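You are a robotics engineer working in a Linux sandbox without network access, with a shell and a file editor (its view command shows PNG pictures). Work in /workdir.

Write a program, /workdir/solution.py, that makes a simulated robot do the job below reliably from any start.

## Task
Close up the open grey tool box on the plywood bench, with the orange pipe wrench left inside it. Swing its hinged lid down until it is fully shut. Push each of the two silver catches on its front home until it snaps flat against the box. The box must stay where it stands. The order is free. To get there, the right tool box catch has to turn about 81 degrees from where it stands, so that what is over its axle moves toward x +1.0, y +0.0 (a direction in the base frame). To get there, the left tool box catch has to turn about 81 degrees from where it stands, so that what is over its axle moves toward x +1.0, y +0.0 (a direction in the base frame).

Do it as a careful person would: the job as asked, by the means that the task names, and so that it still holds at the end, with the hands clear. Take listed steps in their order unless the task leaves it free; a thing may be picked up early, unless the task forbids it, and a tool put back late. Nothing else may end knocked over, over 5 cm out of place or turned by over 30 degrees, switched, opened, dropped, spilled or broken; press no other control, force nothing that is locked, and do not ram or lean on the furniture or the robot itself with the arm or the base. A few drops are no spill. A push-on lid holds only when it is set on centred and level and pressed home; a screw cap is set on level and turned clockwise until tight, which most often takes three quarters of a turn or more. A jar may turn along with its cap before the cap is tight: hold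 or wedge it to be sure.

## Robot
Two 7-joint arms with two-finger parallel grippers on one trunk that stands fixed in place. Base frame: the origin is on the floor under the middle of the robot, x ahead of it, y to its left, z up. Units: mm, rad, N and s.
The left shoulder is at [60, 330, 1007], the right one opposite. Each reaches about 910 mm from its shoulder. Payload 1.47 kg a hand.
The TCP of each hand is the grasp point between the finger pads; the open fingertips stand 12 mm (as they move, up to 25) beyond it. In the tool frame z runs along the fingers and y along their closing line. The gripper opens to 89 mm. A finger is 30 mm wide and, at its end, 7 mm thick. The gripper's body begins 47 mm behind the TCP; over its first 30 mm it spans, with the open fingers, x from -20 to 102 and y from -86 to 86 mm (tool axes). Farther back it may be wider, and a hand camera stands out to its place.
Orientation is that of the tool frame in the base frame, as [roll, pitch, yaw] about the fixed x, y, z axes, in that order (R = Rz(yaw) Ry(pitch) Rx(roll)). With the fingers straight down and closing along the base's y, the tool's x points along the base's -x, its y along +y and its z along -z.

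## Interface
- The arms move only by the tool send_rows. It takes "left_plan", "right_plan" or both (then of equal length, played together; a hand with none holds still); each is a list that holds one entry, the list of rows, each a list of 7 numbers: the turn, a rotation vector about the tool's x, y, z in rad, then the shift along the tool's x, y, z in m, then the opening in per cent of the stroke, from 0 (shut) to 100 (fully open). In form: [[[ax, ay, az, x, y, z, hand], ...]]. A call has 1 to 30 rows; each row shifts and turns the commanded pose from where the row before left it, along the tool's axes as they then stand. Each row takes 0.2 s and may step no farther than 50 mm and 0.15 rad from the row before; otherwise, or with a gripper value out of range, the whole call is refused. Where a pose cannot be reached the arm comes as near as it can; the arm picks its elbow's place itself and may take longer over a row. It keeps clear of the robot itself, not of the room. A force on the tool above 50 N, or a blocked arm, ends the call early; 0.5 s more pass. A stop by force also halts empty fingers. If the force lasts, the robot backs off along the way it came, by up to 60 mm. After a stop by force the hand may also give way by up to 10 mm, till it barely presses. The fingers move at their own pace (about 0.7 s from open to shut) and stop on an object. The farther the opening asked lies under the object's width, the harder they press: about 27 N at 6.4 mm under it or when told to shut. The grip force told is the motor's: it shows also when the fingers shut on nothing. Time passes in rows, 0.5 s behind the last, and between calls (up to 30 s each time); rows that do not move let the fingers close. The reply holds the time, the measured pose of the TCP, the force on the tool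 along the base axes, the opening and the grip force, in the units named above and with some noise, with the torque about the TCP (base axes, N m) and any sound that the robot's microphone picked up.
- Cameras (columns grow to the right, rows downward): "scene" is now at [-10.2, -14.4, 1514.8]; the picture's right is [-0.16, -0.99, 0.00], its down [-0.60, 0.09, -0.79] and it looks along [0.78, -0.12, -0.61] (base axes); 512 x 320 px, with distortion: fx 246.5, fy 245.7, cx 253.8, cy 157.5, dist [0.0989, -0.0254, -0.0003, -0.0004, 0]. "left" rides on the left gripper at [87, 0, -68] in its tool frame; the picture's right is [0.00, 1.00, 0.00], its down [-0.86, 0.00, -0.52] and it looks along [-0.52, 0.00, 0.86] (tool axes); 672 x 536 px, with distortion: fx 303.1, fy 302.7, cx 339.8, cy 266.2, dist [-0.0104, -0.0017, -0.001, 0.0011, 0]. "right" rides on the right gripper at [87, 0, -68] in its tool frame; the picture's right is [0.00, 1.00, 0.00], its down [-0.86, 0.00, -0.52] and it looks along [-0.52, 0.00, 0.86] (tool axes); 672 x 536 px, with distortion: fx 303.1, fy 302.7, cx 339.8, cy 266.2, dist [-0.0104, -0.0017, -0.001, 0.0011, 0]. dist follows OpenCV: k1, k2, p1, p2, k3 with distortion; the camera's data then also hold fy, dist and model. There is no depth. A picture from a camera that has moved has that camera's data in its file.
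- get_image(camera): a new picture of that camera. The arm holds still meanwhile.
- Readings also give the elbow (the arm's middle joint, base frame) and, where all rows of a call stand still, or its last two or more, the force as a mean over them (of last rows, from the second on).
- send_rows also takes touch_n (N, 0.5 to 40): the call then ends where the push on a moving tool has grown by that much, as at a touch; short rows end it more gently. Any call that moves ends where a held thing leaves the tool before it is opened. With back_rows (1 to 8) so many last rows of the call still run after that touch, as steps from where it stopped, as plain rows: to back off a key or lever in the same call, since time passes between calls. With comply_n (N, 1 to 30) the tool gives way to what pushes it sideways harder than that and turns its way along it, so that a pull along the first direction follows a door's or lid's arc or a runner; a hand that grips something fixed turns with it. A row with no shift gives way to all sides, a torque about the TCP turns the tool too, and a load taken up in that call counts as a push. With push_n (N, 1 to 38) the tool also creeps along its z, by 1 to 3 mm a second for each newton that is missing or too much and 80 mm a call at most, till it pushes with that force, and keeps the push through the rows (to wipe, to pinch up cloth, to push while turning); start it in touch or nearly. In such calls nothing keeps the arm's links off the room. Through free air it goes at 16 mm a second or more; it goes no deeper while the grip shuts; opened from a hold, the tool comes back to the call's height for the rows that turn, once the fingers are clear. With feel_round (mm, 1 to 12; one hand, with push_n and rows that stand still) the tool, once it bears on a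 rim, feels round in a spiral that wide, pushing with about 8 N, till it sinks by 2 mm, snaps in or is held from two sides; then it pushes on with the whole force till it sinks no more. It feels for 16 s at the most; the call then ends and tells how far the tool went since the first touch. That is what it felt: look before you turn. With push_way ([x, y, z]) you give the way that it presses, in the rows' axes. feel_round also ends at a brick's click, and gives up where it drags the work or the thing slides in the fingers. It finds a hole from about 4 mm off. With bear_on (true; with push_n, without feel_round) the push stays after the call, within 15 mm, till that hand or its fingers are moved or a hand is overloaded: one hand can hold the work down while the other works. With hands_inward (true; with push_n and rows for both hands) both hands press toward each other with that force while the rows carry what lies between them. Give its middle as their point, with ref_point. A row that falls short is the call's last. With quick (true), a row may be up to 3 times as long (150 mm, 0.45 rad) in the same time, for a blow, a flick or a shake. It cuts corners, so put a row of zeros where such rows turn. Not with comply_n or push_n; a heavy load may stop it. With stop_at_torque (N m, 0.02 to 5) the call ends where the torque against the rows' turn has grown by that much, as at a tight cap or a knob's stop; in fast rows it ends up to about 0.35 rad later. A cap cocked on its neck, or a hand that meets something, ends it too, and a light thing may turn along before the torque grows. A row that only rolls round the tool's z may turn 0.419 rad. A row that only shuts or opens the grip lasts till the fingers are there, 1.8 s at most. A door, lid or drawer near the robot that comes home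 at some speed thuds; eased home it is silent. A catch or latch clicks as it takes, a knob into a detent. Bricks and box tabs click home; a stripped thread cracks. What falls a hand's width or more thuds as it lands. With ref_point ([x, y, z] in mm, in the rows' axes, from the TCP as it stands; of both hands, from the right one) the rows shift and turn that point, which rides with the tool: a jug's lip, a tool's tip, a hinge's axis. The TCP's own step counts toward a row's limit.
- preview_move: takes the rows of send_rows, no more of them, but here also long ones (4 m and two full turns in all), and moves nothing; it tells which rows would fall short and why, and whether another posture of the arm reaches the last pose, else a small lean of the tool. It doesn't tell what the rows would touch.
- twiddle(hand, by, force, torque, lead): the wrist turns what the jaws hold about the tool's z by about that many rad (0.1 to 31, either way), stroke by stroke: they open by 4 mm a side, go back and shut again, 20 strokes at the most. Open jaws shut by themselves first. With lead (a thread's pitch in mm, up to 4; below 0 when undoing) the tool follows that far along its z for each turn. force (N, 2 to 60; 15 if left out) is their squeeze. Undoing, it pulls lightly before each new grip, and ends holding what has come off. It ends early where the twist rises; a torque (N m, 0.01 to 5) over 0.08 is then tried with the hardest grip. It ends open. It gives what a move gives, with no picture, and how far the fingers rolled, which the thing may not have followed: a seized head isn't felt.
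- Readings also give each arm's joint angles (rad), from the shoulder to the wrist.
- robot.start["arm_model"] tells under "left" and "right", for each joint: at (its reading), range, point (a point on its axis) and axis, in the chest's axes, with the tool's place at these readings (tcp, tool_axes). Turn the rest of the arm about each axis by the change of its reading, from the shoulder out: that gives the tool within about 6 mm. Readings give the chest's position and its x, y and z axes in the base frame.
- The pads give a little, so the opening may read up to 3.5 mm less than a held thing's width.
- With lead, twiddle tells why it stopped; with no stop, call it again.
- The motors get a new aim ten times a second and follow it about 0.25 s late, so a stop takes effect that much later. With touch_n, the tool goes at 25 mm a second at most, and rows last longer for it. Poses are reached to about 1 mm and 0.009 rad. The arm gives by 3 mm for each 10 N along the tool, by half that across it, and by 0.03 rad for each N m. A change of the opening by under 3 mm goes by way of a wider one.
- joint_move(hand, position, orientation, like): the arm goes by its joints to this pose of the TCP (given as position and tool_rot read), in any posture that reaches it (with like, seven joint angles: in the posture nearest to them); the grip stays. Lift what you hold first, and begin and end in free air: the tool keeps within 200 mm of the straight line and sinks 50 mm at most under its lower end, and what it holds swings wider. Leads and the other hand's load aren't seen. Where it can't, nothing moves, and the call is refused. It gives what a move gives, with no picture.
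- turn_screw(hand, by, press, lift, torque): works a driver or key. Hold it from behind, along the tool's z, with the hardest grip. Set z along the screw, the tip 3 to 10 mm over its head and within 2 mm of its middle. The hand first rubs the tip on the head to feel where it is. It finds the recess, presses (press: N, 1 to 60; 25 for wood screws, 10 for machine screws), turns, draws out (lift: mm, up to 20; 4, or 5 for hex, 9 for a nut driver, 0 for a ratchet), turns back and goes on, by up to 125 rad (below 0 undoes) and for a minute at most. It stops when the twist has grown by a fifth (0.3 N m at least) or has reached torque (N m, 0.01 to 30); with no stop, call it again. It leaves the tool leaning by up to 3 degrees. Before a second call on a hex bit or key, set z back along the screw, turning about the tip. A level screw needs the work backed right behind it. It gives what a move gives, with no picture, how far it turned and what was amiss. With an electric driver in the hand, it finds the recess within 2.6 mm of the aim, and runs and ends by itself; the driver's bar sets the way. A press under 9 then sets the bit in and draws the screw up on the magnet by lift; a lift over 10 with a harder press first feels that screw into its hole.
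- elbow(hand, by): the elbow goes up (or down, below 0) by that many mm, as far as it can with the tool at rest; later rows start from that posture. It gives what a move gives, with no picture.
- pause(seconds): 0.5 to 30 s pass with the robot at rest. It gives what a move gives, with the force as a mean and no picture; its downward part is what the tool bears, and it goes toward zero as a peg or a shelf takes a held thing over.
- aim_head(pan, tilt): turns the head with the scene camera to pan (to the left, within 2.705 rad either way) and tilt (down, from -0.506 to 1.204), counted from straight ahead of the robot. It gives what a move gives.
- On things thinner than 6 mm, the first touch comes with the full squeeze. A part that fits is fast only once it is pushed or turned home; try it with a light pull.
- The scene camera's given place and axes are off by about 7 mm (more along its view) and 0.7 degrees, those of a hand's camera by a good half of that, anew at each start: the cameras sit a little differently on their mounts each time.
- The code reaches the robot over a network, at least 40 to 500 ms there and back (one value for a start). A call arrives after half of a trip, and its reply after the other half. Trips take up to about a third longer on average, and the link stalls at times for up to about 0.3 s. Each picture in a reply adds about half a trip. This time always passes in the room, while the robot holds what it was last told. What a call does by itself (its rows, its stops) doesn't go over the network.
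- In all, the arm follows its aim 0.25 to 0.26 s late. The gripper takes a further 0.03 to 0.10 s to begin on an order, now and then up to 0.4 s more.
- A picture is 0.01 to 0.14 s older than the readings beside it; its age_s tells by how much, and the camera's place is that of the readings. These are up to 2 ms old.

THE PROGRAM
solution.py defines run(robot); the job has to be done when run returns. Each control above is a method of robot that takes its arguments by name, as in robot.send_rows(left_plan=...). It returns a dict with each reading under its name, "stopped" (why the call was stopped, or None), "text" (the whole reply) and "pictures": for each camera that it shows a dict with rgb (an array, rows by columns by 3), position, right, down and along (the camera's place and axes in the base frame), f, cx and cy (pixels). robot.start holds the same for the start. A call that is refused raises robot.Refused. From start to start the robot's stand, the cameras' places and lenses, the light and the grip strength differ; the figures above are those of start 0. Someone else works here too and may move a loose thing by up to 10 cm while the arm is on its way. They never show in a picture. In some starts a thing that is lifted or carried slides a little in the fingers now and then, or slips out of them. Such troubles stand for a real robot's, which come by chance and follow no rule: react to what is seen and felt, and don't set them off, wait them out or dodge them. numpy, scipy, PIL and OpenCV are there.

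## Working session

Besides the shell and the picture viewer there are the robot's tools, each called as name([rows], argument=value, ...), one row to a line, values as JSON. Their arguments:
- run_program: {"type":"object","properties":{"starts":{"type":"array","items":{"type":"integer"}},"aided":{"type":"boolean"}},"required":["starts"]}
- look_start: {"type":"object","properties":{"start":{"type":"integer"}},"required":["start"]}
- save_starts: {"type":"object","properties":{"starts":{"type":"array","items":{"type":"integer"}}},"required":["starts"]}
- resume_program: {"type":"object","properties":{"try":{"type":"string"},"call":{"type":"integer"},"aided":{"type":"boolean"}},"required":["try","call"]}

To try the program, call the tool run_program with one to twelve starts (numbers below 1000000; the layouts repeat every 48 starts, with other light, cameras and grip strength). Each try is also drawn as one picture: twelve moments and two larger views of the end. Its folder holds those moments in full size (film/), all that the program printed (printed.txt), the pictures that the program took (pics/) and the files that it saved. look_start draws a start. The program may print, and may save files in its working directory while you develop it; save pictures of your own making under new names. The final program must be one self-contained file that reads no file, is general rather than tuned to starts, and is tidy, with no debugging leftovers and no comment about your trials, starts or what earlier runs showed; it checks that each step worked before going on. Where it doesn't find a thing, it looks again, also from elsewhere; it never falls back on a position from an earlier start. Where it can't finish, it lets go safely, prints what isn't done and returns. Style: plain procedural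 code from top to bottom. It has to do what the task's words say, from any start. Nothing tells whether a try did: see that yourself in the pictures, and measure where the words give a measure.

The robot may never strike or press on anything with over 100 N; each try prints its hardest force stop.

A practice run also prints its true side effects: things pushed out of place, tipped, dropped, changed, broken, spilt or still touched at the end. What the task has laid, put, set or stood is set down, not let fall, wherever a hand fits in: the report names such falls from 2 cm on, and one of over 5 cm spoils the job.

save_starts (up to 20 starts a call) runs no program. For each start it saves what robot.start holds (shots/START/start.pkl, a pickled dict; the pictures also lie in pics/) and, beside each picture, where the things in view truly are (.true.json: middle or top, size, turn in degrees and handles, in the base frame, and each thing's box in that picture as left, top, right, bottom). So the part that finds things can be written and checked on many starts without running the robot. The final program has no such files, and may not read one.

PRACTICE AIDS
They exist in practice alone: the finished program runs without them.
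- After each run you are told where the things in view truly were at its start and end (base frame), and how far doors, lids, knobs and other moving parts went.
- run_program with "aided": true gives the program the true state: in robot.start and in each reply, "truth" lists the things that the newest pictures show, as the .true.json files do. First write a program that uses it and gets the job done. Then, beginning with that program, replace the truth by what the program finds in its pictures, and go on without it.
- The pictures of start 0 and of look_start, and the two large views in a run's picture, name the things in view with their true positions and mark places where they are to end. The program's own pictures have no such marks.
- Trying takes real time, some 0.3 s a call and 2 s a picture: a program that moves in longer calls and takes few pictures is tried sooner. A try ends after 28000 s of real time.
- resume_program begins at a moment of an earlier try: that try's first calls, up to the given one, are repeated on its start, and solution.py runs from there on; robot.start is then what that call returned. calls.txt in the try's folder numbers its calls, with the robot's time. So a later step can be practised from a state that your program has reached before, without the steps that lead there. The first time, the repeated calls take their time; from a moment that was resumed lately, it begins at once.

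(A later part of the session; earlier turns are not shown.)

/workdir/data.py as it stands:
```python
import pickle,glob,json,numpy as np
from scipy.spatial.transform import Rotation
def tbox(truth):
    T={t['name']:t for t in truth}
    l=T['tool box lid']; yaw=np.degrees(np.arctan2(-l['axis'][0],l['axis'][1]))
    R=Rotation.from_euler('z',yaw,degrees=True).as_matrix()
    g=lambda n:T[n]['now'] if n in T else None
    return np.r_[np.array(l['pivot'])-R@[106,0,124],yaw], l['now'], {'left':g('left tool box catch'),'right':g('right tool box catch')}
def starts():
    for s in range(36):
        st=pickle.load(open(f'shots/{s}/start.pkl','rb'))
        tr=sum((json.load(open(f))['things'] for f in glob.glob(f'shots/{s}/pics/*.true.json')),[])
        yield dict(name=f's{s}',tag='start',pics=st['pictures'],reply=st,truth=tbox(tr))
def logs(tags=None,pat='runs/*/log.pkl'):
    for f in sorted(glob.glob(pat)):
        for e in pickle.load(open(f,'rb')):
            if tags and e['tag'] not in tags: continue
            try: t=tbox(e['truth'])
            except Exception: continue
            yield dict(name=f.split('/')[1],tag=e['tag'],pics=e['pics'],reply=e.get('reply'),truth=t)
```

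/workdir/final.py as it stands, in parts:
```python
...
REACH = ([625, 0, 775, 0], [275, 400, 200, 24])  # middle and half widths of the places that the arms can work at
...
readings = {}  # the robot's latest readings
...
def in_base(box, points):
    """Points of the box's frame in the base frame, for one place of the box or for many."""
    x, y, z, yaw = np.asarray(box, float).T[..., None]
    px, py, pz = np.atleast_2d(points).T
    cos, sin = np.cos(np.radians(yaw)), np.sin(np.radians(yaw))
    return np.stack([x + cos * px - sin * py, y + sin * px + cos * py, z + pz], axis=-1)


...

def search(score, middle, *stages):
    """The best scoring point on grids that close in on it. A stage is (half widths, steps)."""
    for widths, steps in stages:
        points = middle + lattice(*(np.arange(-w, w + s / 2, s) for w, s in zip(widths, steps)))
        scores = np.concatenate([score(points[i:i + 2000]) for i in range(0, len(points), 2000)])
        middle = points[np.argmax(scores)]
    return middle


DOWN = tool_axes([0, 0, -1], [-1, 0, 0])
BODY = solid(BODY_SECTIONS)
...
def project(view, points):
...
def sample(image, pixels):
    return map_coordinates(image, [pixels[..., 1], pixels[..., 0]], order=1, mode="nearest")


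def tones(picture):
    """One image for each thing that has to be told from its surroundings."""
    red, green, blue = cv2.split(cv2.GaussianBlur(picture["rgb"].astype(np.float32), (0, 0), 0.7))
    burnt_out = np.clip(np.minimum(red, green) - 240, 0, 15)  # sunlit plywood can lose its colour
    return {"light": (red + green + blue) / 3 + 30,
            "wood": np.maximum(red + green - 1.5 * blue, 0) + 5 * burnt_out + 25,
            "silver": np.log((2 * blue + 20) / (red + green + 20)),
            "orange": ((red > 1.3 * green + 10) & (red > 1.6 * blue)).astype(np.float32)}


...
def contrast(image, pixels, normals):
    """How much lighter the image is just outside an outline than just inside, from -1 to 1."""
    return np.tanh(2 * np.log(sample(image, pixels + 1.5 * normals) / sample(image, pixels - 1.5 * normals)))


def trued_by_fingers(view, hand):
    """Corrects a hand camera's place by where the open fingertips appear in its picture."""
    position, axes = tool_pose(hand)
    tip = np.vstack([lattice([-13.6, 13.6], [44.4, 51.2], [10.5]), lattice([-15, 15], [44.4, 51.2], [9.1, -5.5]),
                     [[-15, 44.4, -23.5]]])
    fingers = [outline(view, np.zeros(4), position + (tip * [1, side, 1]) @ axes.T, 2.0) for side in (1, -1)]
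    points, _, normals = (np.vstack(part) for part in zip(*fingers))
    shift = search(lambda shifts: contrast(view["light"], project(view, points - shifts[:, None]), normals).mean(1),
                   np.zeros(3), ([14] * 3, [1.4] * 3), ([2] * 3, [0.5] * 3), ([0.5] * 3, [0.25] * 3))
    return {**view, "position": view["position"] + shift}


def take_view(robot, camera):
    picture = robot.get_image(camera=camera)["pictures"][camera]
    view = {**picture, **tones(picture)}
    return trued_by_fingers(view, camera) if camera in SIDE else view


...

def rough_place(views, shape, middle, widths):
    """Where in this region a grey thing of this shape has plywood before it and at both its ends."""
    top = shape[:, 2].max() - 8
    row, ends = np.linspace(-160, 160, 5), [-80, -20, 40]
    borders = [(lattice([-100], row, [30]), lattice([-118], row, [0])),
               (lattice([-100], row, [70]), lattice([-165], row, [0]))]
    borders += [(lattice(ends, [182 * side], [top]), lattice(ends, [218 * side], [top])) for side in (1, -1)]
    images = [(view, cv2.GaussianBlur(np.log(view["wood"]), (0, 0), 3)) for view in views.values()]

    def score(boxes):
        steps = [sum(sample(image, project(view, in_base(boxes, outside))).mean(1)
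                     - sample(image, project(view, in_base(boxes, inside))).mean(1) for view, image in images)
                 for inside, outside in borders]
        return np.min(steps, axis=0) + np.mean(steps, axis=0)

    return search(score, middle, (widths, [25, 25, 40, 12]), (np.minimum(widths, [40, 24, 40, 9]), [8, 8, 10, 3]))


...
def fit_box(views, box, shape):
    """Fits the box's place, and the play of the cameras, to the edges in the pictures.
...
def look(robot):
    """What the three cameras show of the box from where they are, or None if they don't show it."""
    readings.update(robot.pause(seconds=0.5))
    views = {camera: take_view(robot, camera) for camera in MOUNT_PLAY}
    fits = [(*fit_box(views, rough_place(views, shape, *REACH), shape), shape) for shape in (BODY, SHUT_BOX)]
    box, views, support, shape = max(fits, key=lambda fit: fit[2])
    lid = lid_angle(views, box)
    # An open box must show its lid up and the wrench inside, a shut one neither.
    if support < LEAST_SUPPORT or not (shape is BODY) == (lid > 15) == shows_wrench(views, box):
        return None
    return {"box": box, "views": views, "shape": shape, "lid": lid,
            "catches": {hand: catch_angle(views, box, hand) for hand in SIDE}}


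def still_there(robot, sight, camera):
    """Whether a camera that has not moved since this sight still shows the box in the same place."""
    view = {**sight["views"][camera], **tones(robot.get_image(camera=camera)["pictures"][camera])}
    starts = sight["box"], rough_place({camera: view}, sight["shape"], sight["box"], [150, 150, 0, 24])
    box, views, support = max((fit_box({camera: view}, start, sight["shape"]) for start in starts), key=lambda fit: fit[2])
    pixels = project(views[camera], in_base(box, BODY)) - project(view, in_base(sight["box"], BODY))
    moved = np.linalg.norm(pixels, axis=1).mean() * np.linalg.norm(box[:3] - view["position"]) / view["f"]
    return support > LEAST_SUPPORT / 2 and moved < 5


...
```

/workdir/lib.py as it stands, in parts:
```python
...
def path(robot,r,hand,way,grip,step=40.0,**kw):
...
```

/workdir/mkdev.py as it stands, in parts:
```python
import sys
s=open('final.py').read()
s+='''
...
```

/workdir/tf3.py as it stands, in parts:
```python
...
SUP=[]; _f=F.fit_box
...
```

View /workdir/m.png

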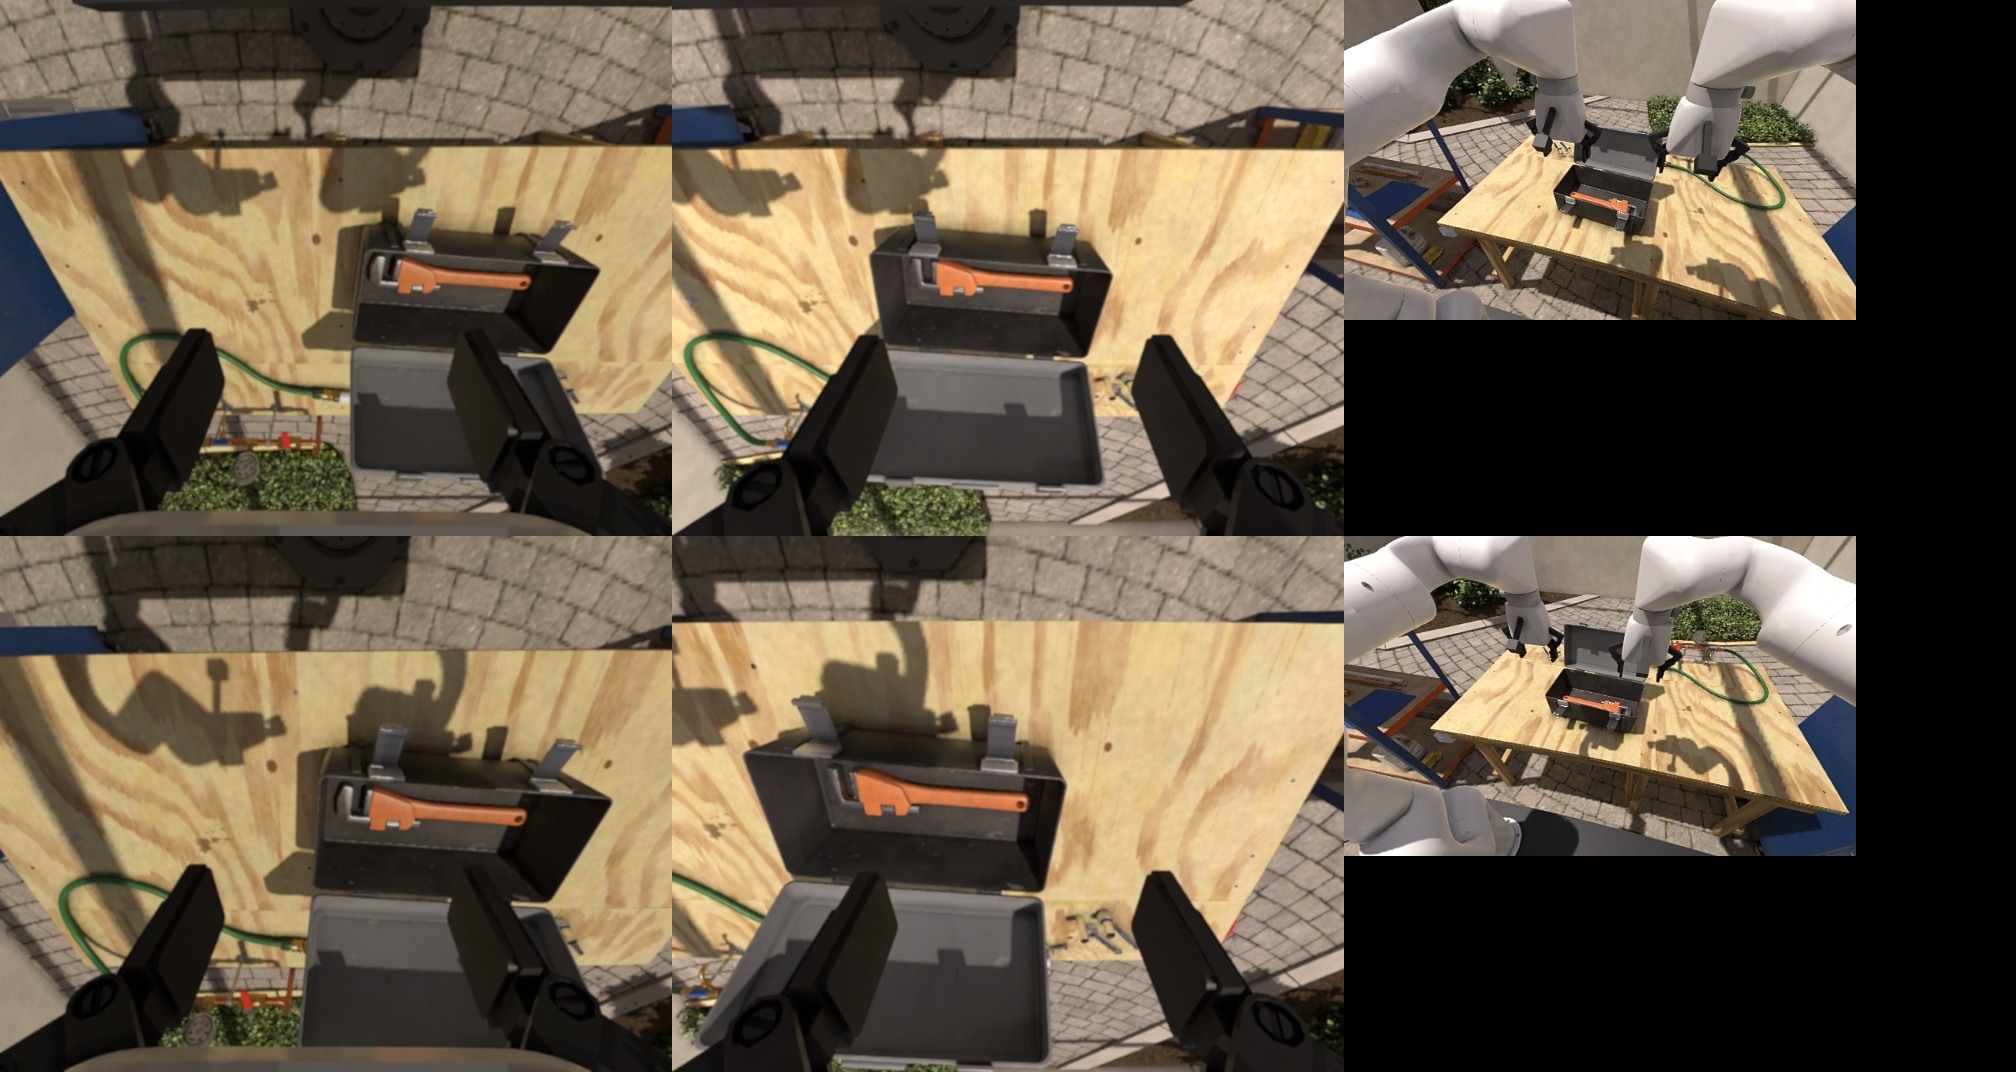

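```bash
cd /workdir; cat tf3.py; cat > replay.py <<'E'
import json,numpy as np,sys,cv2
from PIL import Image
import final as F
from scipy.spatial.transform import Rotation
def load(d,name):
    p=json.load(open(f'{d}/{name}.json'))
    p={k:(np.array(v,float) if isinstance(v,list) else v) for k,v in p.items()}
    p['rgb']=np.array(Image.open(f'{d}/{name}.png').convert('RGB')); return p
def pose(p):
    C=np.column_stack([p['right'],p['down'],p['along']])
    c=np.column_stack([[0,1,0],[-0.857,0,-0.515],[-0.515,0,0.857]])
    R=Rotation.from_matrix(C@np.linalg.inv(c))
    return p['position']-R.as_matrix()@[87,0,-68],R.as_euler('xyz')
class Robot:
    def __init__(s,d,names): s.p={n.split('_')[1]:load(d,n) for n in names}
    def pause(s,seconds):
        r={}
        for h in F.SIDE: r[h+'_position'],r[h+'_tool_rot']=pose(s.p[h])
        return r
    def get_image(s,camera): return {'pictures':{camera:s.p[camera]}}
if __name__=='__main__':
    R=Robot('runs/016_start11/pics',['018_right','019_left','020_scene'])
    F.readings.update(R.pause(0))
    views={c:F.take_view(R,c) for c in F.MOUNT_PLAY}
    for c in views: print(c,views[c]['position']-R.p[c]['position'])
    for shape in (F.BODY,F.SHUT_BOX):
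        b=F.rough_place(views,shape,*F.REACH); print(b); r=F.fit_box(views,b,shape); print(r[0],r[2])
    r=F.fit_box(views,np.array([622,158,759.3,-5.2]),F.BODY); print(r[0],r[2])
E
export OMP_NUM_THREADS=1 OPENBLAS_NUM_THREADS=1; python replay.py
```

```text
import sys,time
from data import *
import final as F
from multiprocessing import Pool
class Rb:
    def __init__(s,e,gain): s.e=e; s.g=gain
    def pause(s,seconds): return s.e['reply']
    def get_image(s,camera):
        p=s.e['pics'][camera]; return {'pictures':{camera:{**p,'rgb':np.clip(p['rgb']*s.g[camera],0,255).astype(np.uint8)}}}
SUP=[]; _f=F.fit_box
def fb(*a):
    r=_f(*a); SUP.append(round(float(r[2]),2)); return r
F.fit_box=fb
def one(a):
    i,e=a; rng=np.random.default_rng(i+int(sys.argv[1])); SUP.clear()
    g={c:rng.choice([.55,.75,1.2,1.4])*rng.normal(1,.04,3) for c in F.MOUNT_PLAY}
    s=F.look(Rb(e,g)); b,la,ca=e['truth']
    tag=f"{e['name']} {e['tag']} {[round(float(x.mean()),1) for x in g.values()]} {SUP}"
    if s is None: return tag+' NONE'
    err=s['box']-b; cs=[(s['catches'][h],ca[h]) for h in F.SIDE]
    bad=abs(err).max()>4 or abs(s['lid']-la)>1.5 or (la<50 and any((x<=F.CATCH_FLAT)!=(t<3) for x,t in cs))
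    return tag+f" {err.round(1)} {s['lid']} {np.round(cs).tolist()}" if bad or abs(SUP[0]-SUP[1])<.08 else ''
if __name__=='__main__':
    S=list(starts())[::3]+[e for e in logs(['open','shut','end']) if e['reply'] and 'left_position' in e['reply']]
    R=Pool().map(one,list(enumerate(S))); print(len(R)); print('\n'.join(r for r in R if r))
right [-0.9   1.65  1.15]
left [ 1.4  -1.15 -4.45]
scene [0. 0. 0.]
[767. 150. 775.   0.]
[745.61787321 147.37608577 762.62302054  -5.47550198] 0.3333333333333333
[792. 150. 735.   3.]
[789.63673533 150.7338214  723.73337948   2.99289544] 0.22123169681309218
[620.91963545 159.10206028 759.52391331  -5.39819438] 0.7093596059113301
```

```bash
cd /workdir; cat > t_r.py <<'E'
from replay import *
R=Robot('runs/016_start11/pics',['018_right','019_left','020_scene'])
F.readings.update(R.pause(0))
views={c:F.take_view(R,c) for c in F.MOUNT_PLAY}
lattice=F.lattice
top=115
row, ends = np.linspace(-160, 160, 5), [-80, -20, 40]
borders = [(lattice([-100], row, [30]), lattice([-118], row, [0])),(lattice([-100], row, [70]), lattice([-165], row, [0]))]
borders += [(lattice(ends, [182 * side], [top]), lattice(ends, [218 * side], [top])) for side in (1, -1)]
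ims=[]
for c,v in views.items():
    im=cv2.GaussianBlur(np.log(v['wood']),(0,0),3); rgb=v['rgb'].copy()
    for b,col in (([621,158,759.5,-5.2],(0,255,0)),([625,150,775,0],(0,255,255)),([767,150,775,0],(255,0,255))):
        print(c,b,[round(float(F.sample(im,F.project(v,F.in_base(b,o))).mean()-F.sample(im,F.project(v,F.in_base(b,i))).mean()),2) for i,o in borders])
        if b[0]!=625:
          for i,o in borders:
            for u in F.project(v,F.in_base(b,i)): cv2.circle(rgb,tuple(map(int,u)),2,col,-1)
            for u in F.project(v,F.in_base(b,o)): cv2.circle(rgb,tuple(map(int,u)),4,col,1)
    ims.append(rgb)
Image.fromarray(np.hstack(ims[:2])).save('m.png')
E
export OMP_NUM_THREADS=1 OPENBLAS_NUM_THREADS=1; python t_r.py
```

```text
right [621, 158, 759.5, -5.2] [0.4, 0.96, 1.54, 0.7]
right [625, 150, 775, 0] [0.47, 0.82, 1.65, 1.0]
right [767, 150, 775, 0] [0.79, 0.66, 0.84, 0.83]
left [621, 158, 759.5, -5.2] [0.33, 1.03, 1.67, 1.43]
left [625, 150, 775, 0] [0.24, 1.03, 1.7, 0.85]
left [767, 150, 775, 0] [0.59, 0.73, 1.36, 0.44]
scene [621, 158, 759.5, -5.2] [0.54, 1.07, 1.15, 0.65]
scene [625, 150, 775, 0] [0.44, 0.86, 1.15, 0.68]
scene [767, 150, 775, 0] [0.69, 0.67, 0.85, 0.7]
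```

View /workdir/m.png

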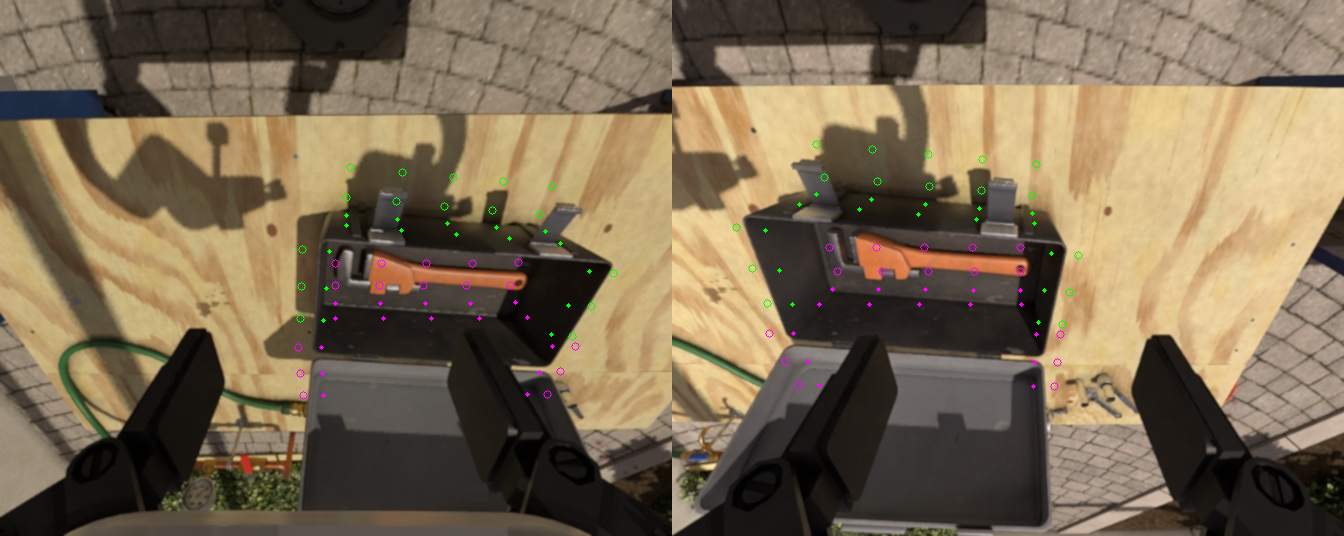

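```bash
cd /workdir; cp final.py final_v1.py; python - <<'E'
s=open('final.py').read()
old=s[s.index('def search('):s.index('DOWN = tool_axes')]
new='''def ranked(score, middle, widths, steps):
    """The points of a grid with these half widths and steps, the best scoring first."""
    points = middle + lattice(*(np.arange(-w, w + s / 2, s) for w, s in zip(widths, steps)))
    scores = np.concatenate([score(points[i:i + 2000]) for i in range(0, len(points), 2000)])
    return points[np.argsort(-scores)]


'''
s=s.replace(old,new)
old=s[s.index('    shift = search('):s.index('    return {**view, "position": view["position"] + shift}')]
new='''    shift = np.zeros(3)
    for width, step in ((14, 1.4), (2, 0.5), (0.5, 0.25)):
        shift = ranked(lambda shifts: contrast(view["light"], project(view, points - shifts[:, None]), normals).mean(1),
                       shift, [width] * 3, [step] * 3)[0]
'''
s=s.replace(old,new)
s=s.replace('''def rough_place(views, shape, middle, widths):
    """Where in this region a grey thing of this shape has plywood before it and at both its ends."""''','''def rough_places(views, shape, middle, widths):
    """The three places in this region where a grey thing of this shape best shows plywood before it and at its ends."""''')
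s=s.replace('''    return search(score, middle, (widths, [25, 25, 40, 12]), (np.minimum(widths, [40, 24, 40, 9]), [8, 8, 10, 3]))
''','''    boxes, places = ranked(score, middle, widths, [25, 25, 40, 12]), []
    for _ in range(3):
        places.append(ranked(score, boxes[0], np.minimum(widths, [40, 24, 40, 9]), [8, 8, 10, 3])[0])
        boxes = boxes[np.linalg.norm(boxes[:, :2] - boxes[0, :2], axis=1) > 80]
    return places
''')
s=s.replace('''    fits = [(*fit_box(views, rough_place(views, shape, *REACH), shape), shape) for shape in (BODY, SHUT_BOX)]
''','''    fits = [(*fit_box(views, place, shape), shape)
            for shape in (BODY, SHUT_BOX) for place in rough_places(views, shape, *REACH)]
''')
s=s.replace('''sight["box"], rough_place({camera: view}''','''sight["box"], *rough_places({camera: view}''')
s=s.replace('''    return {"light": (red + green + blue) / 3 + 30,
            "wood": np.maximum(red + green - 1.5 * blue, 0) + 5 * burnt_out + 25,''','''    too_red = np.maximum(red - 1.5 * green, 0)                # the wrench must not pass for plywood
    return {"light": (red + green + blue) / 3 + 30,
            "wood": np.maximum(red + green - 1.5 * blue - 5 * too_red, 0) + 5 * burnt_out + 25,''')
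open('final.py','w').write(s)
E
cat > t_all.py <<'E'
import glob,os,sys,time,re
from replay import *
from multiprocessing import Pool
FIT=[]; _f=F.fit_box
def fb(*a):
    r=_f(*a); FIT.append((round(float(r[2]),2),r[0].round().astype(int).tolist())); return r
F.fit_box=fb
def triples(d):
    n=sorted(os.path.basename(f)[:-4] for f in glob.glob(d+'/*.png'))
    for i in range(3,len(n)-2):
        if [x.split('_')[1] for x in n[i:i+3]]==['right','left','scene']: yield d,n[i:i+3]
def one(a):
    FIT.clear(); t=time.process_time(); s=F.look(Robot(*a))
    return f"{a[0][5:-5]} {a[1][0][:3]} {time.process_time()-t:.0f}s {[f[0] for f in FIT]} "+(f"{s['box'].round(1)} {s['lid']} {[int(c) for c in s['catches'].values()]}" if s else 'NONE '+str(FIT))
if __name__=='__main__':
    S=[t for p in sys.argv[1:] for d in sorted(glob.glob(p)) for t in triples(d+'/pics')]
    for r in Pool().imap(one,S): print(r,flush=True)
E
export OMP_NUM_THREADS=1 OPENBLAS_NUM_THREADS=1; python t_all.py 'runs/016*'
python - <<'E'
from data import *
import final as F
# how red are plywood and wrench across starts?
for e in list(starts())[::4]:
    b=e['truth'][0]; out=[]
    for c in F.MOUNT_PLAY:
        p=e['pics'][c]; im=p['rgb'].astype(float); r=im[...,0]/(im[...,1]+1)
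        w=F.sample(r,F.project(p,F.in_base(b,F.lattice(np.arange(-220,-150,4),np.arange(-150,150,4),[0]))))
        f=F.sample(r,F.project(p,F.in_base(b,F.lattice(np.arange(-80,81,5),np.arange(-175,176,5),[35]))))
        out.append((np.percentile(w,[50,98]).round(2).tolist(),np.percentile(f,93).round(2).item()))
    print(e['name'],out)
E
```

```text
016_start101 010 14s [0.82, 0.24, 0.82, 0.5, 0.56, 0.28] [746.7  56.7 758.1  -2.6] 105.0 [69, 69]
016_start101 017 14s [0.72, 0.33, 0.13, 0.51, 0.32, 0.22] [745.3  56.2 759.3  -2.8] 105.0 [56, 58]
016_start101 035 14s [0.46, 0.2, 0.29, 0.63, 0.63, 0.1] [741.1  57.8 759.2  -2.7] 0.0 [57, 58]
016_start101 052 14s [0.5, 0.15, 0.26, 0.65, 0.13, 0.09] [740.9  57.9 759.   -2.8] 0.0 [0, 58]
016_start101 069 14s [0.5, 0.18, 0.18, 0.68, 0.14, 0.1] [741.   57.9 758.8  -2.8] 0.0 [0, 0]
016_start11 011 14s [0.79, 0.16, 0.33, 0.52, 0.18, 0.23] [622.2 158.1 759.   -5.2] 105.0 [68, 67]
016_start11 018 14s [0.71, 0.22, 0.18, 0.54, 0.38, 0.19] [620.9 159.1 759.5  -5.4] 105.0 [59, 61]
016_start11 025 14s [0.77, 0.21, 0.77, 0.54, 0.21, 0.3] [621.3 157.  759.7  -5.1] 105.0 [67, 64]
016_start11 033 13s [0.72, 0.22, 0.2, 0.55, 0.32, 0.17] [620.6 159.1 759.5  -5.4] 105.0 [59, 61]
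016_start11 041 12s [0.78, 0.27, 0.34, 0.53, 0.27, 0.42] [622.3 158.4 759.4  -5.2] 105.0 [73, 67]
016_start11 048 12s [0.72, 0.3, 0.21, 0.54, 0.33, 0.2] [620.9 159.2 759.6  -5.4] 105.0 [59, 61]
016_start11 055 13s [0.67, 0.21, 0.22, 0.48, 0.22, 0.13] [621.6 157.5 758.6  -5.3] 105.0 [66, 5]
016_start11 062 14s [0.73, 0.32, 0.25, 0.55, 0.36, 0.21] [620.8 159.1 759.4  -5.4] 105.0 [59, 62]
016_start11 069 13s [0.77, 0.22, 0.77, 0.57, 0.19, 0.57] [620.8 157.2 759.6  -5.2] 105.0 [59, 60]
016_start11 076 12s [0.71, 0.22, 0.26, 0.52, 0.31, 0.18] [620.6 158.8 759.4  -5.4] 105.0 [59, 61]
016_start19 009 12s [0.79, 0.17, 0.1, 0.59, 0.15, 0.28] [4.881e+02 9.800e+00 7.593e+02 1.000e-01] 105.0 [69, 65]
016_start19 016 13s [0.74, 0.19, 0.3, 0.53, 0.16, 0.08] [4.880e+02 9.000e+00 7.602e+02 2.000e-01] 105.0 [70, 66]
016_start19 034 12s [0.54, 0.35, 0.17, 0.77, 0.28, 0.19] [4.885e+02 8.400e+00 7.597e+02 2.000e-01] 0.0 [72, 67]
016_start19 050 11s [0.53, 0.35, 0.1, 0.78, 0.27, 0.16] [4.887e+02 8.500e+00 7.597e+02 1.000e-01] 0.0 [0, 67]
016_start19 065 12s [0.54, 0.34, 0.22, 0.77, 0.28, 0.15] [4.883e+02 8.600e+00 7.604e+02 1.000e-01] 0.0 [0, 0]
016_start22 010 11s [0.8, 0.35, 0.09, 0.5, 0.34, 0.37] [706.2  16.3 759.5  11.9] 105.0 [60, 69]
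016_start22 017 11s [0.71, 0.33, 0.12, 0.52, 0.38, 0.11] [704.7  16.3 760.2  11.9] 105.0 [58, 58]
016_start22 035 11s [0.39, 0.3, 0.11, 0.66, 0.14, 0.27] [702.3  15.4 759.9  11.9] 0.0 [58, 59]
016_start22 052 11s [0.4, 0.11, 0.3, 0.67, 0.14, 0.11] [702.   15.6 760.1  11.9] 0.0 [0, 59]
016_start22 067 12s [0.42, 0.4, 0.23, 0.67, 0.09, 0.09] [701.9  15.6 760.1  11.9] 0.0 [0, 0]
s0 [([1.07, 1.25], 1.64), ([1.1, 1.29], 1.68), ([1.15, 1.33], 1.7)]
s4 [([1.06, 1.21], 1.58), ([1.11, 1.3], 1.66), ([1.03, 1.13], 1.51)]
s8 [([1.07, 1.24], 1.62), ([1.08, 1.22], 1.67), ([1.11, 1.29], 1.63)]
s12 [([1.06, 1.23], 1.61), ([1.12, 1.3], 1.72), ([1.1, 1.26], 1.6)]
s16 [([1.07, 1.22], 1.62), ([1.08, 1.26], 1.68), ([1.08, 1.28], 1.59)]
s20 [([1.09, 1.22], 1.68), ([1.11, 1.28], 1.75), ([1.11, 1.29], 1.62)]
s24 [([1.07, 1.23], 1.6), ([1.08, 1.26], 1.66), ([1.08, 1.26], 1.59)]
s28 [([1.07, 1.22], 1.6), ([1.14, 1.34], 1.74), ([1.09, 1.27], 1.54)]
s32 [([1.02, 1.19], 1.53), ([1.12, 1.27], 1.71), ([1.08, 1.21], 1.61)]
```

```bash
cd /workdir; sed -i 's/red - 1.5 \* green, 0)  /red - 1.4 * green, 0)  /; s/- 5 \* too_red/- 8 * too_red/' final.py; grep -n "too_red" final.py
python - <<'E'
s=open('/workdir/tf3.py').read()
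s=s.replace("abs(SUP[0]-SUP[1])<.08","abs(max(SUP[:3])-max(SUP[3:]))<.08")
open('/workdir/tf3.py','w').write(s)
E
export OMP_NUM_THREADS=1 OPENBLAS_NUM_THREADS=1; time python tf3.py 7; cat tf2.py
```

```text
112:    too_red = np.maximum(red - 1.4 * green, 0)                # the wrench must not pass for plywood
114:            "wood": np.maximum(red + green - 1.5 * blue - 8 * too_red, 0) + 5 * burnt_out + 25,
54
s27 start [1.2, 1.2, 0.5] [0.85, 0.14, 0.85, 0.55, 0.49, 0.58] [ 4.1  3.2 -1.4  0.3] 105.0 [[69.0, 73.0], [67.0, 73.0]]
from data import *
import final as F
from tf1 import Rb
from multiprocessing import Pool
def one(name):
    L=list(logs(None,f'runs/{name}/log.pkl')); out=[]; sight=None
    for e in L:
        if e['tag'] in('open','shut') and e['reply'] and 'left_position' in e['reply']:
            F.readings.update(e['reply']); views={c:F.take_view(Rb(e['pics']),c) for c in F.MOUNT_PLAY}
            shape=F.BODY if e['tag']=='open' else F.SHUT_BOX
            box,views,_=F.fit_box(views,e['truth'][0],shape); sight=dict(box=box,views=views,shape=shape)
        cam={'ready':'scene','over_right':'left'}.get(e['tag'])
        if cam and sight:
            view={**sight['views'][cam],**F.tones(e['pics'][cam])}
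            b,vv,sup=F.fit_box({cam:view},F.rough_place({cam:view},sight['shape'],sight['box'],[150,150,0,24]),sight['shape'])
            mv=np.linalg.norm(F.project(vv[cam],F.in_base(b,F.BODY))-F.project(view,F.in_base(sight['box'],F.BODY)),axis=1).mean()*np.linalg.norm(b[:3]-view['position'])/view['f']
            det=[F.still_there(Rb(e['pics']),{**sight,'box':sight['box']+d},cam) for d in np.array([[12,0,0,0],[0,-12,0,0],[-40,20,0,0],[0,90,0,0],[90,0,0,0],[0,0,0,4]])]
            out.append((name,cam,round(sup,2),round(mv,1),sum(det)))
    return out
if __name__=='__main__':
    for o in Pool().map(one,[f.split('/')[1] for f in sorted(glob.glob('runs/01[12]*/log.pkl'))]): print(o)
real	5m47.527s
user	11m7.213s
sys	0m1.360s
```

```bash
cd /workdir; export OMP_NUM_THREADS=1 OPENBLAS_NUM_THREADS=1; time python t_all.py 'runs/014*' 'runs/015*' | cut -c1-130
```

```text
014_start101 002 11s [0.83, 0.3, 0.1, 0.51, 0.24, 0.31] [ 6.515e+02  6.180e+01  7.575e+02 -2.000e-01] 105.0 [71, 69]
014_start101 009 12s [0.76, 0.27, 0.61, 0.52, 0.34, 0.46] [ 6.505e+02  6.050e+01  7.595e+02 -1.000e-01] 105.0 [66, 68]
014_start101 027 15s [0.56, 0.04, 0.09, 0.77, 0.16, 0.03] [ 6.503e+02  6.080e+01  7.595e+02 -1.000e-01] 0.0 [66, 69]
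014_start101 045 15s [0.56, 0.02, 0.13, 0.78, 0.16, 0.04] [ 6.504e+02  6.070e+01  7.593e+02 -1.000e-01] 0.0 [0, 70]
014_start101 061 14s [0.55, 0.33, 0.14, 0.8, 0.17, 0.14] [ 6.505e+02  6.080e+01  7.600e+02 -1.000e-01] 0.0 [0, 0]
014_start19 002 13s [0.77, 0.38, 0.13, 0.57, 0.34, 0.41] [ 5.520e+02  1.120e+01  7.585e+02 -1.000e-01] 105.0 [66, 66]
014_start19 009 15s [0.78, 0.34, 0.34, 0.54, 0.3, 0.08] [551.4   9.7 759.8   0. ] 105.0 [69, 67]
014_start19 027 15s [0.53, 0.27, 0.05, 0.77, 0.15, 0.11] [5.518e+02 1.060e+01 7.599e+02 2.000e-01] 0.0 [71, 67]
014_start19 043 15s [0.53, 0.29, 0.05, 0.77, 0.11, 0.2] [5.518e+02 1.030e+01 7.602e+02 2.000e-01] 0.0 [0, 67]
014_start19 059 15s [0.53, 0.29, 0.29, 0.77, 0.13, 0.09] [5.517e+02 1.070e+01 7.605e+02 2.000e-01] 0.0 [0, 0]
014_start5 002 15s [0.77, 0.78, 0.2, 0.52, 0.44, 0.36] [6.544e+02 6.310e+01 7.576e+02 2.000e-01] 105.0 [69, 68]
014_start5 009 15s [0.75, 0.35, 0.33, 0.54, 0.34, 0.05] [653.2  62.1 758.9  -0. ] 105.0 [59, 65]
014_start5 027 15s [0.55, 0.07, 0.18, 0.74, 0.06, 0.7] [652.7  61.  759.9   0. ] 0.0 [71, 66]
014_start5 042 14s [0.55, 0.06, 0.21, 0.74, 0.1, 0.21] [652.6  61.2 759.4  -0. ] 0.0 [0, 67]
014_start5 058 13s [0.54, 0.06, 0.2, 0.76, 0.06, 0.11] [652.6  61.2 759.5   0. ] 0.0 [0, 1]
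015_start101 010 14s [0.82, 0.31, 0.82, 0.53, 0.25, 0.31] [650.7  59.5 758.8  -0. ] 105.0 [66, 66]
015_start101 017 12s [0.78, 0.28, 0.6, 0.53, 0.36, 0.13] [ 6.503e+02  6.050e+01  7.594e+02 -1.000e-01] 105.0 [67, 57]
015_start101 030 13s [0.77, 0.28, 0.6, 0.52, 0.37, 0.11] [ 6.497e+02  6.060e+01  7.596e+02 -2.000e-01] 105.0 [66, 57]
015_start101 042 15s [0.78, 0.61, 0.28, 0.51, 0.35, 0.12] [ 6.504e+02  6.110e+01  7.597e+02 -1.000e-01] 105.0 [64, 68]
015_start101 055 12s [0.77, 0.59, 0.27, 0.52, 0.35, 0.1] [650.7  60.7 759.5   0. ] 105.0 [67, 67]
015_start101 072 12s [0.57, 0.1, 0.11, 0.78, 0.17, 0.14] [650.3  61.2 759.8  -0. ] 0.0 [64, 69]
015_start101 080 11s [0.56, 0.21, 0.23, 0.78, 0.17, 0.04] [ 6.504e+02  6.100e+01  7.595e+02 -1.000e-01] 0.0 [64, 70]
015_start101 101 13s [0.57, 0.2, 0.21, 0.77, 0.05, 0.14] [650.5  61.  759.3  -0. ] 0.0 [68, 69]
015_start101 110 13s [0.57, 0.2, 0.22, 0.77, 0.16, 0.05] [650.7  61.2 759.7  -0. ] 0.0 [66, 69]
015_start101 130 12s [0.57, 0.2, 0.22, 0.77, 0.04, 0.14] [ 6.504e+02  6.080e+01  7.594e+02 -1.000e-01] 0.0 [65, 67]
015_start101 144 9s [0.57, 0.21, 0.16, 0.78, 0.1, 0.15] [ 6.507e+02  6.120e+01  7.593e+02 -1.000e-01] 0.0 [0, 68]
015_start101 158 13s [0.57, 0.33, 0.08, 0.79, 0.15, 0.32] [ 6.506e+02  6.090e+01  7.594e+02 -1.000e-01] 0.0 [0, 0]
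015_start11 009 13s [0.77, 0.38, 0.15, 0.61, 0.34, 0.17] [618.9 -19.4 759.4   4.7] 105.0 [59, 59]
015_start11 017 14s [0.75, 0.32, 0.2, 0.56, 0.3, 0.46] [618.2 -18.7 759.7   4.8] 105.0 [59, 62]
015_start11 036 13s [0.55, 0.11, 0.14, 0.72, 0.2, 0.12] [617.5 -19.9 760.5   4.6] 0.0 [58, 63]
015_start11 051 15s [0.52, 0.15, 0.11, 0.71, 0.19, 0.11] [617.8 -19.8 760.6   4.6] 0.0 [0, 63]
015_start11 067 14s [0.52, 0.16, 0.12, 0.71, 0.2, 0.28] [617.5 -19.8 760.5   4.6] 0.0 [0, 0]
015_start19 009 14s [0.76, 0.37, 0.39, 0.61, 0.35, 0.39] [546.2  87.7 760.5   2.2] 105.0 [64, 65]
015_start19 016 15s [0.77, 0.33, 0.33, 0.55, 0.31, 0.36] [547.2  88.4 760.1   2.3] 105.0 [72, 67]
015_start19 034 14s [0.53, 0.13, 0.21, 0.77, 0.06, 0.77] [547.1  88.2 760.4   2.3] 0.0 [71, 68]
015_start19 049 14s [0.53, 0.14, 0.13, 0.77, 0.07, 0.17] [547.1  88.4 760.2   2.3] 0.0 [0, 67]
015_start19 065 15s [0.52, 0.32, 0.2, 0.77, 0.15, 0.22] [547.1  88.3 760.2   2.2] 0.0 [0, 0]
015_start22 009 15s [0.72, 0.72, 0.24, 0.53, 0.53, 0.36] [692.7  13.2 759.5   9.2] 105.0 [58, 65]
015_start22 016 15s [0.71, 0.15, 0.3, 0.54, 0.28, 0.34] [692.7  13.3 760.2   9.3] 105.0 [58, 58]
015_start22 026 15s [0.72, 0.15, 0.3, 0.54, 0.28, 0.18] [692.6  13.7 760.1   9.3] 105.0 [57, 59]
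015_start22 036 16s [0.72, 0.14, 0.31, 0.54, 0.29, 0.54] [692.7  13.1 759.6   9.3] 105.0 [57, 58]
015_start22 046 16s [0.61, 0.28, 0.15, 0.46, 0.38, 0.38] [692.1  13.1 760.5   9.2] 105.0 [58, 59]
015_start22 056 14s [0.61, 0.28, 0.29, 0.46, 0.27, 0.36] [692.   12.5 760.9   9.3] 105.0 [58, 59]
real	5m14.635s
user	9m53.994s
sys	0m5.330s
```

```bash
cd /workdir; sed -i "s/F.rough_place({cam:view},sight\['shape'\],sight\['box'\],\[150,150,0,24\])/F.rough_places({cam:view},sight['shape'],sight['box'],[150,150,0,24])[0]/; s/det=\[F.still/ok=F.still_there(Rb(e['pics']),sight,cam); det=[F.still/; s/round(mv,1),sum(det)/round(mv,1),bool(ok),sum(det)/" tf2.py; export OMP_NUM_THREADS=1 OPENBLAS_NUM_THREADS=1; time python tf2.py; python mkdev.py faults.py
```

```text
[('011_start100', 'scene', np.float64(0.83), np.float64(1.4), True, np.int64(0)), ('011_start100', 'left', np.float64(0.64), np.float64(0.9), True, np.int64(0))]
[('011_start101', 'scene', np.float64(0.92), np.float64(1.4), True, np.int64(0)), ('011_start101', 'left', np.float64(0.71), np.float64(0.1), True, np.int64(0))]
[('011_start102', 'scene', np.float64(0.89), np.float64(1.0), True, np.int64(0)), ('011_start102', 'left', np.float64(0.65), np.float64(0.8), True, np.int64(0))]
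[('011_start103', 'scene', np.float64(0.85), np.float64(1.0), True, np.int64(0)), ('011_start103', 'left', np.float64(0.71), np.float64(0.2), True, np.int64(0))]
[('011_start104', 'scene', np.float64(0.86), np.float64(2.1), True, np.int64(0)), ('011_start104', 'left', np.float64(0.78), np.float64(1.0), True, np.int64(0))]
[('011_start105', 'scene', np.float64(0.89), np.float64(1.7), True, np.int64(0)), ('011_start105', 'left', np.float64(0.74), np.float64(1.1), True, np.int64(0))]
[('012_start11', 'scene', np.float64(0.84), np.float64(1.2), True, np.int64(0)), ('012_start11', 'left', np.float64(0.64), np.float64(2.9), True, np.int64(0))]
[('012_start19', 'scene', np.float64(0.83), np.float64(0.3), True, np.int64(0)), ('012_start19', 'left', np.float64(0.73), np.float64(2.8), True, np.int64(0))]
[('012_start22', 'scene', np.float64(0.91), np.float64(2.2), True, np.int64(0)), ('012_start22', 'left', np.float64(0.11), np.float64(99.1), True, np.int64(0))]
[('012_start30', 'scene', np.float64(0.91), np.float64(1.0), True, np.int64(0)), ('012_start30', 'left', np.float64(0.79), np.float64(1.1), True, np.int64(0))]
[('012_start5', 'scene', np.float64(0.96), np.float64(1.5), True, np.int64(0)), ('012_start5', 'left', np.float64(0.68), np.float64(2.9), True, np.int64(0))]
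[('012_start8', 'scene', np.float64(0.95), np.float64(0.4), True, np.int64(0)), ('012_start8', 'left', np.float64(0.7), np.float64(2.0), True, np.int64(0))]
real	2m5.749s
user	4m0.531s
sys	0m4.071s
```

run_program(starts=[11], aided=true)

```text
start 11: the program ran to its end; ended at 196 s after 55 calls; force stops 0; side effects: tool box was pushed out of place; picture: runs/017_start11/film.png
truly, at the start (base frame, mm): tool box lid middle [774.0, 60.0, 979.0], turned to 105.0 degrees (shut 0.0, open 105.0); right tool box catch middle [463.0, -52.0, 858.0], turned to 72.7 degrees (shut 0.0, open 110.0); left tool box catch middle [463.0, 172.0, 858.0], turned to 72.7 degrees (shut 0.0, open 110.0)
truly, at the end (base frame, mm): tool box lid middle [616.0, 158.0, 926.0], turned to -0.0 degrees (shut 0.0, open 105.0); right tool box catch middle [500.0, 57.0, 882.0], turned to 0.0 degrees (shut 0.0, open 110.0); left tool box catch middle [520.0, 280.0, 882.0], turned to 0.1 degrees (shut 0.0, open 110.0); tool box middle [620.0, 158.0, 821.0], turned -95.0 degrees
truly, parts that move: tool box lid turns from 0 (shut) to 105 (open) degrees: 105 at the start, -0 to 105 on the way, -0 at the end; right tool box catch turns from 0 (shut) to 110 (open) degrees: 72.7 at the start, 0 to 73.2 on the way, 0 at the end; left tool box catch turns from 0 (shut) to 110 (open) degrees: 72.7 at the start, 0.1 to 73.4 on the way, 0.1 at the end; ratchet square drive turns from 0 (shut) to 360 (open) degrees: -0 at the start, -0 to -0 on the way, -0 at the end; red supply valve lever turns from 0 (shut) to 90 (open) degrees: 0 at the start, 0 to 0 on the way, 0 at the end; hose connector release collar slides from 0 (shut) to 4 (open) mm: -0 at the start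, -0 to -0 on the way, -0 at the end; blue bleed cock turns from 0 (shut) to 90 (open) degrees: 0 at the start, 0 to 0 on the way, 0 at the end
shoved []
Done: the lid is shut on the wrench and both catches lie flat.
```

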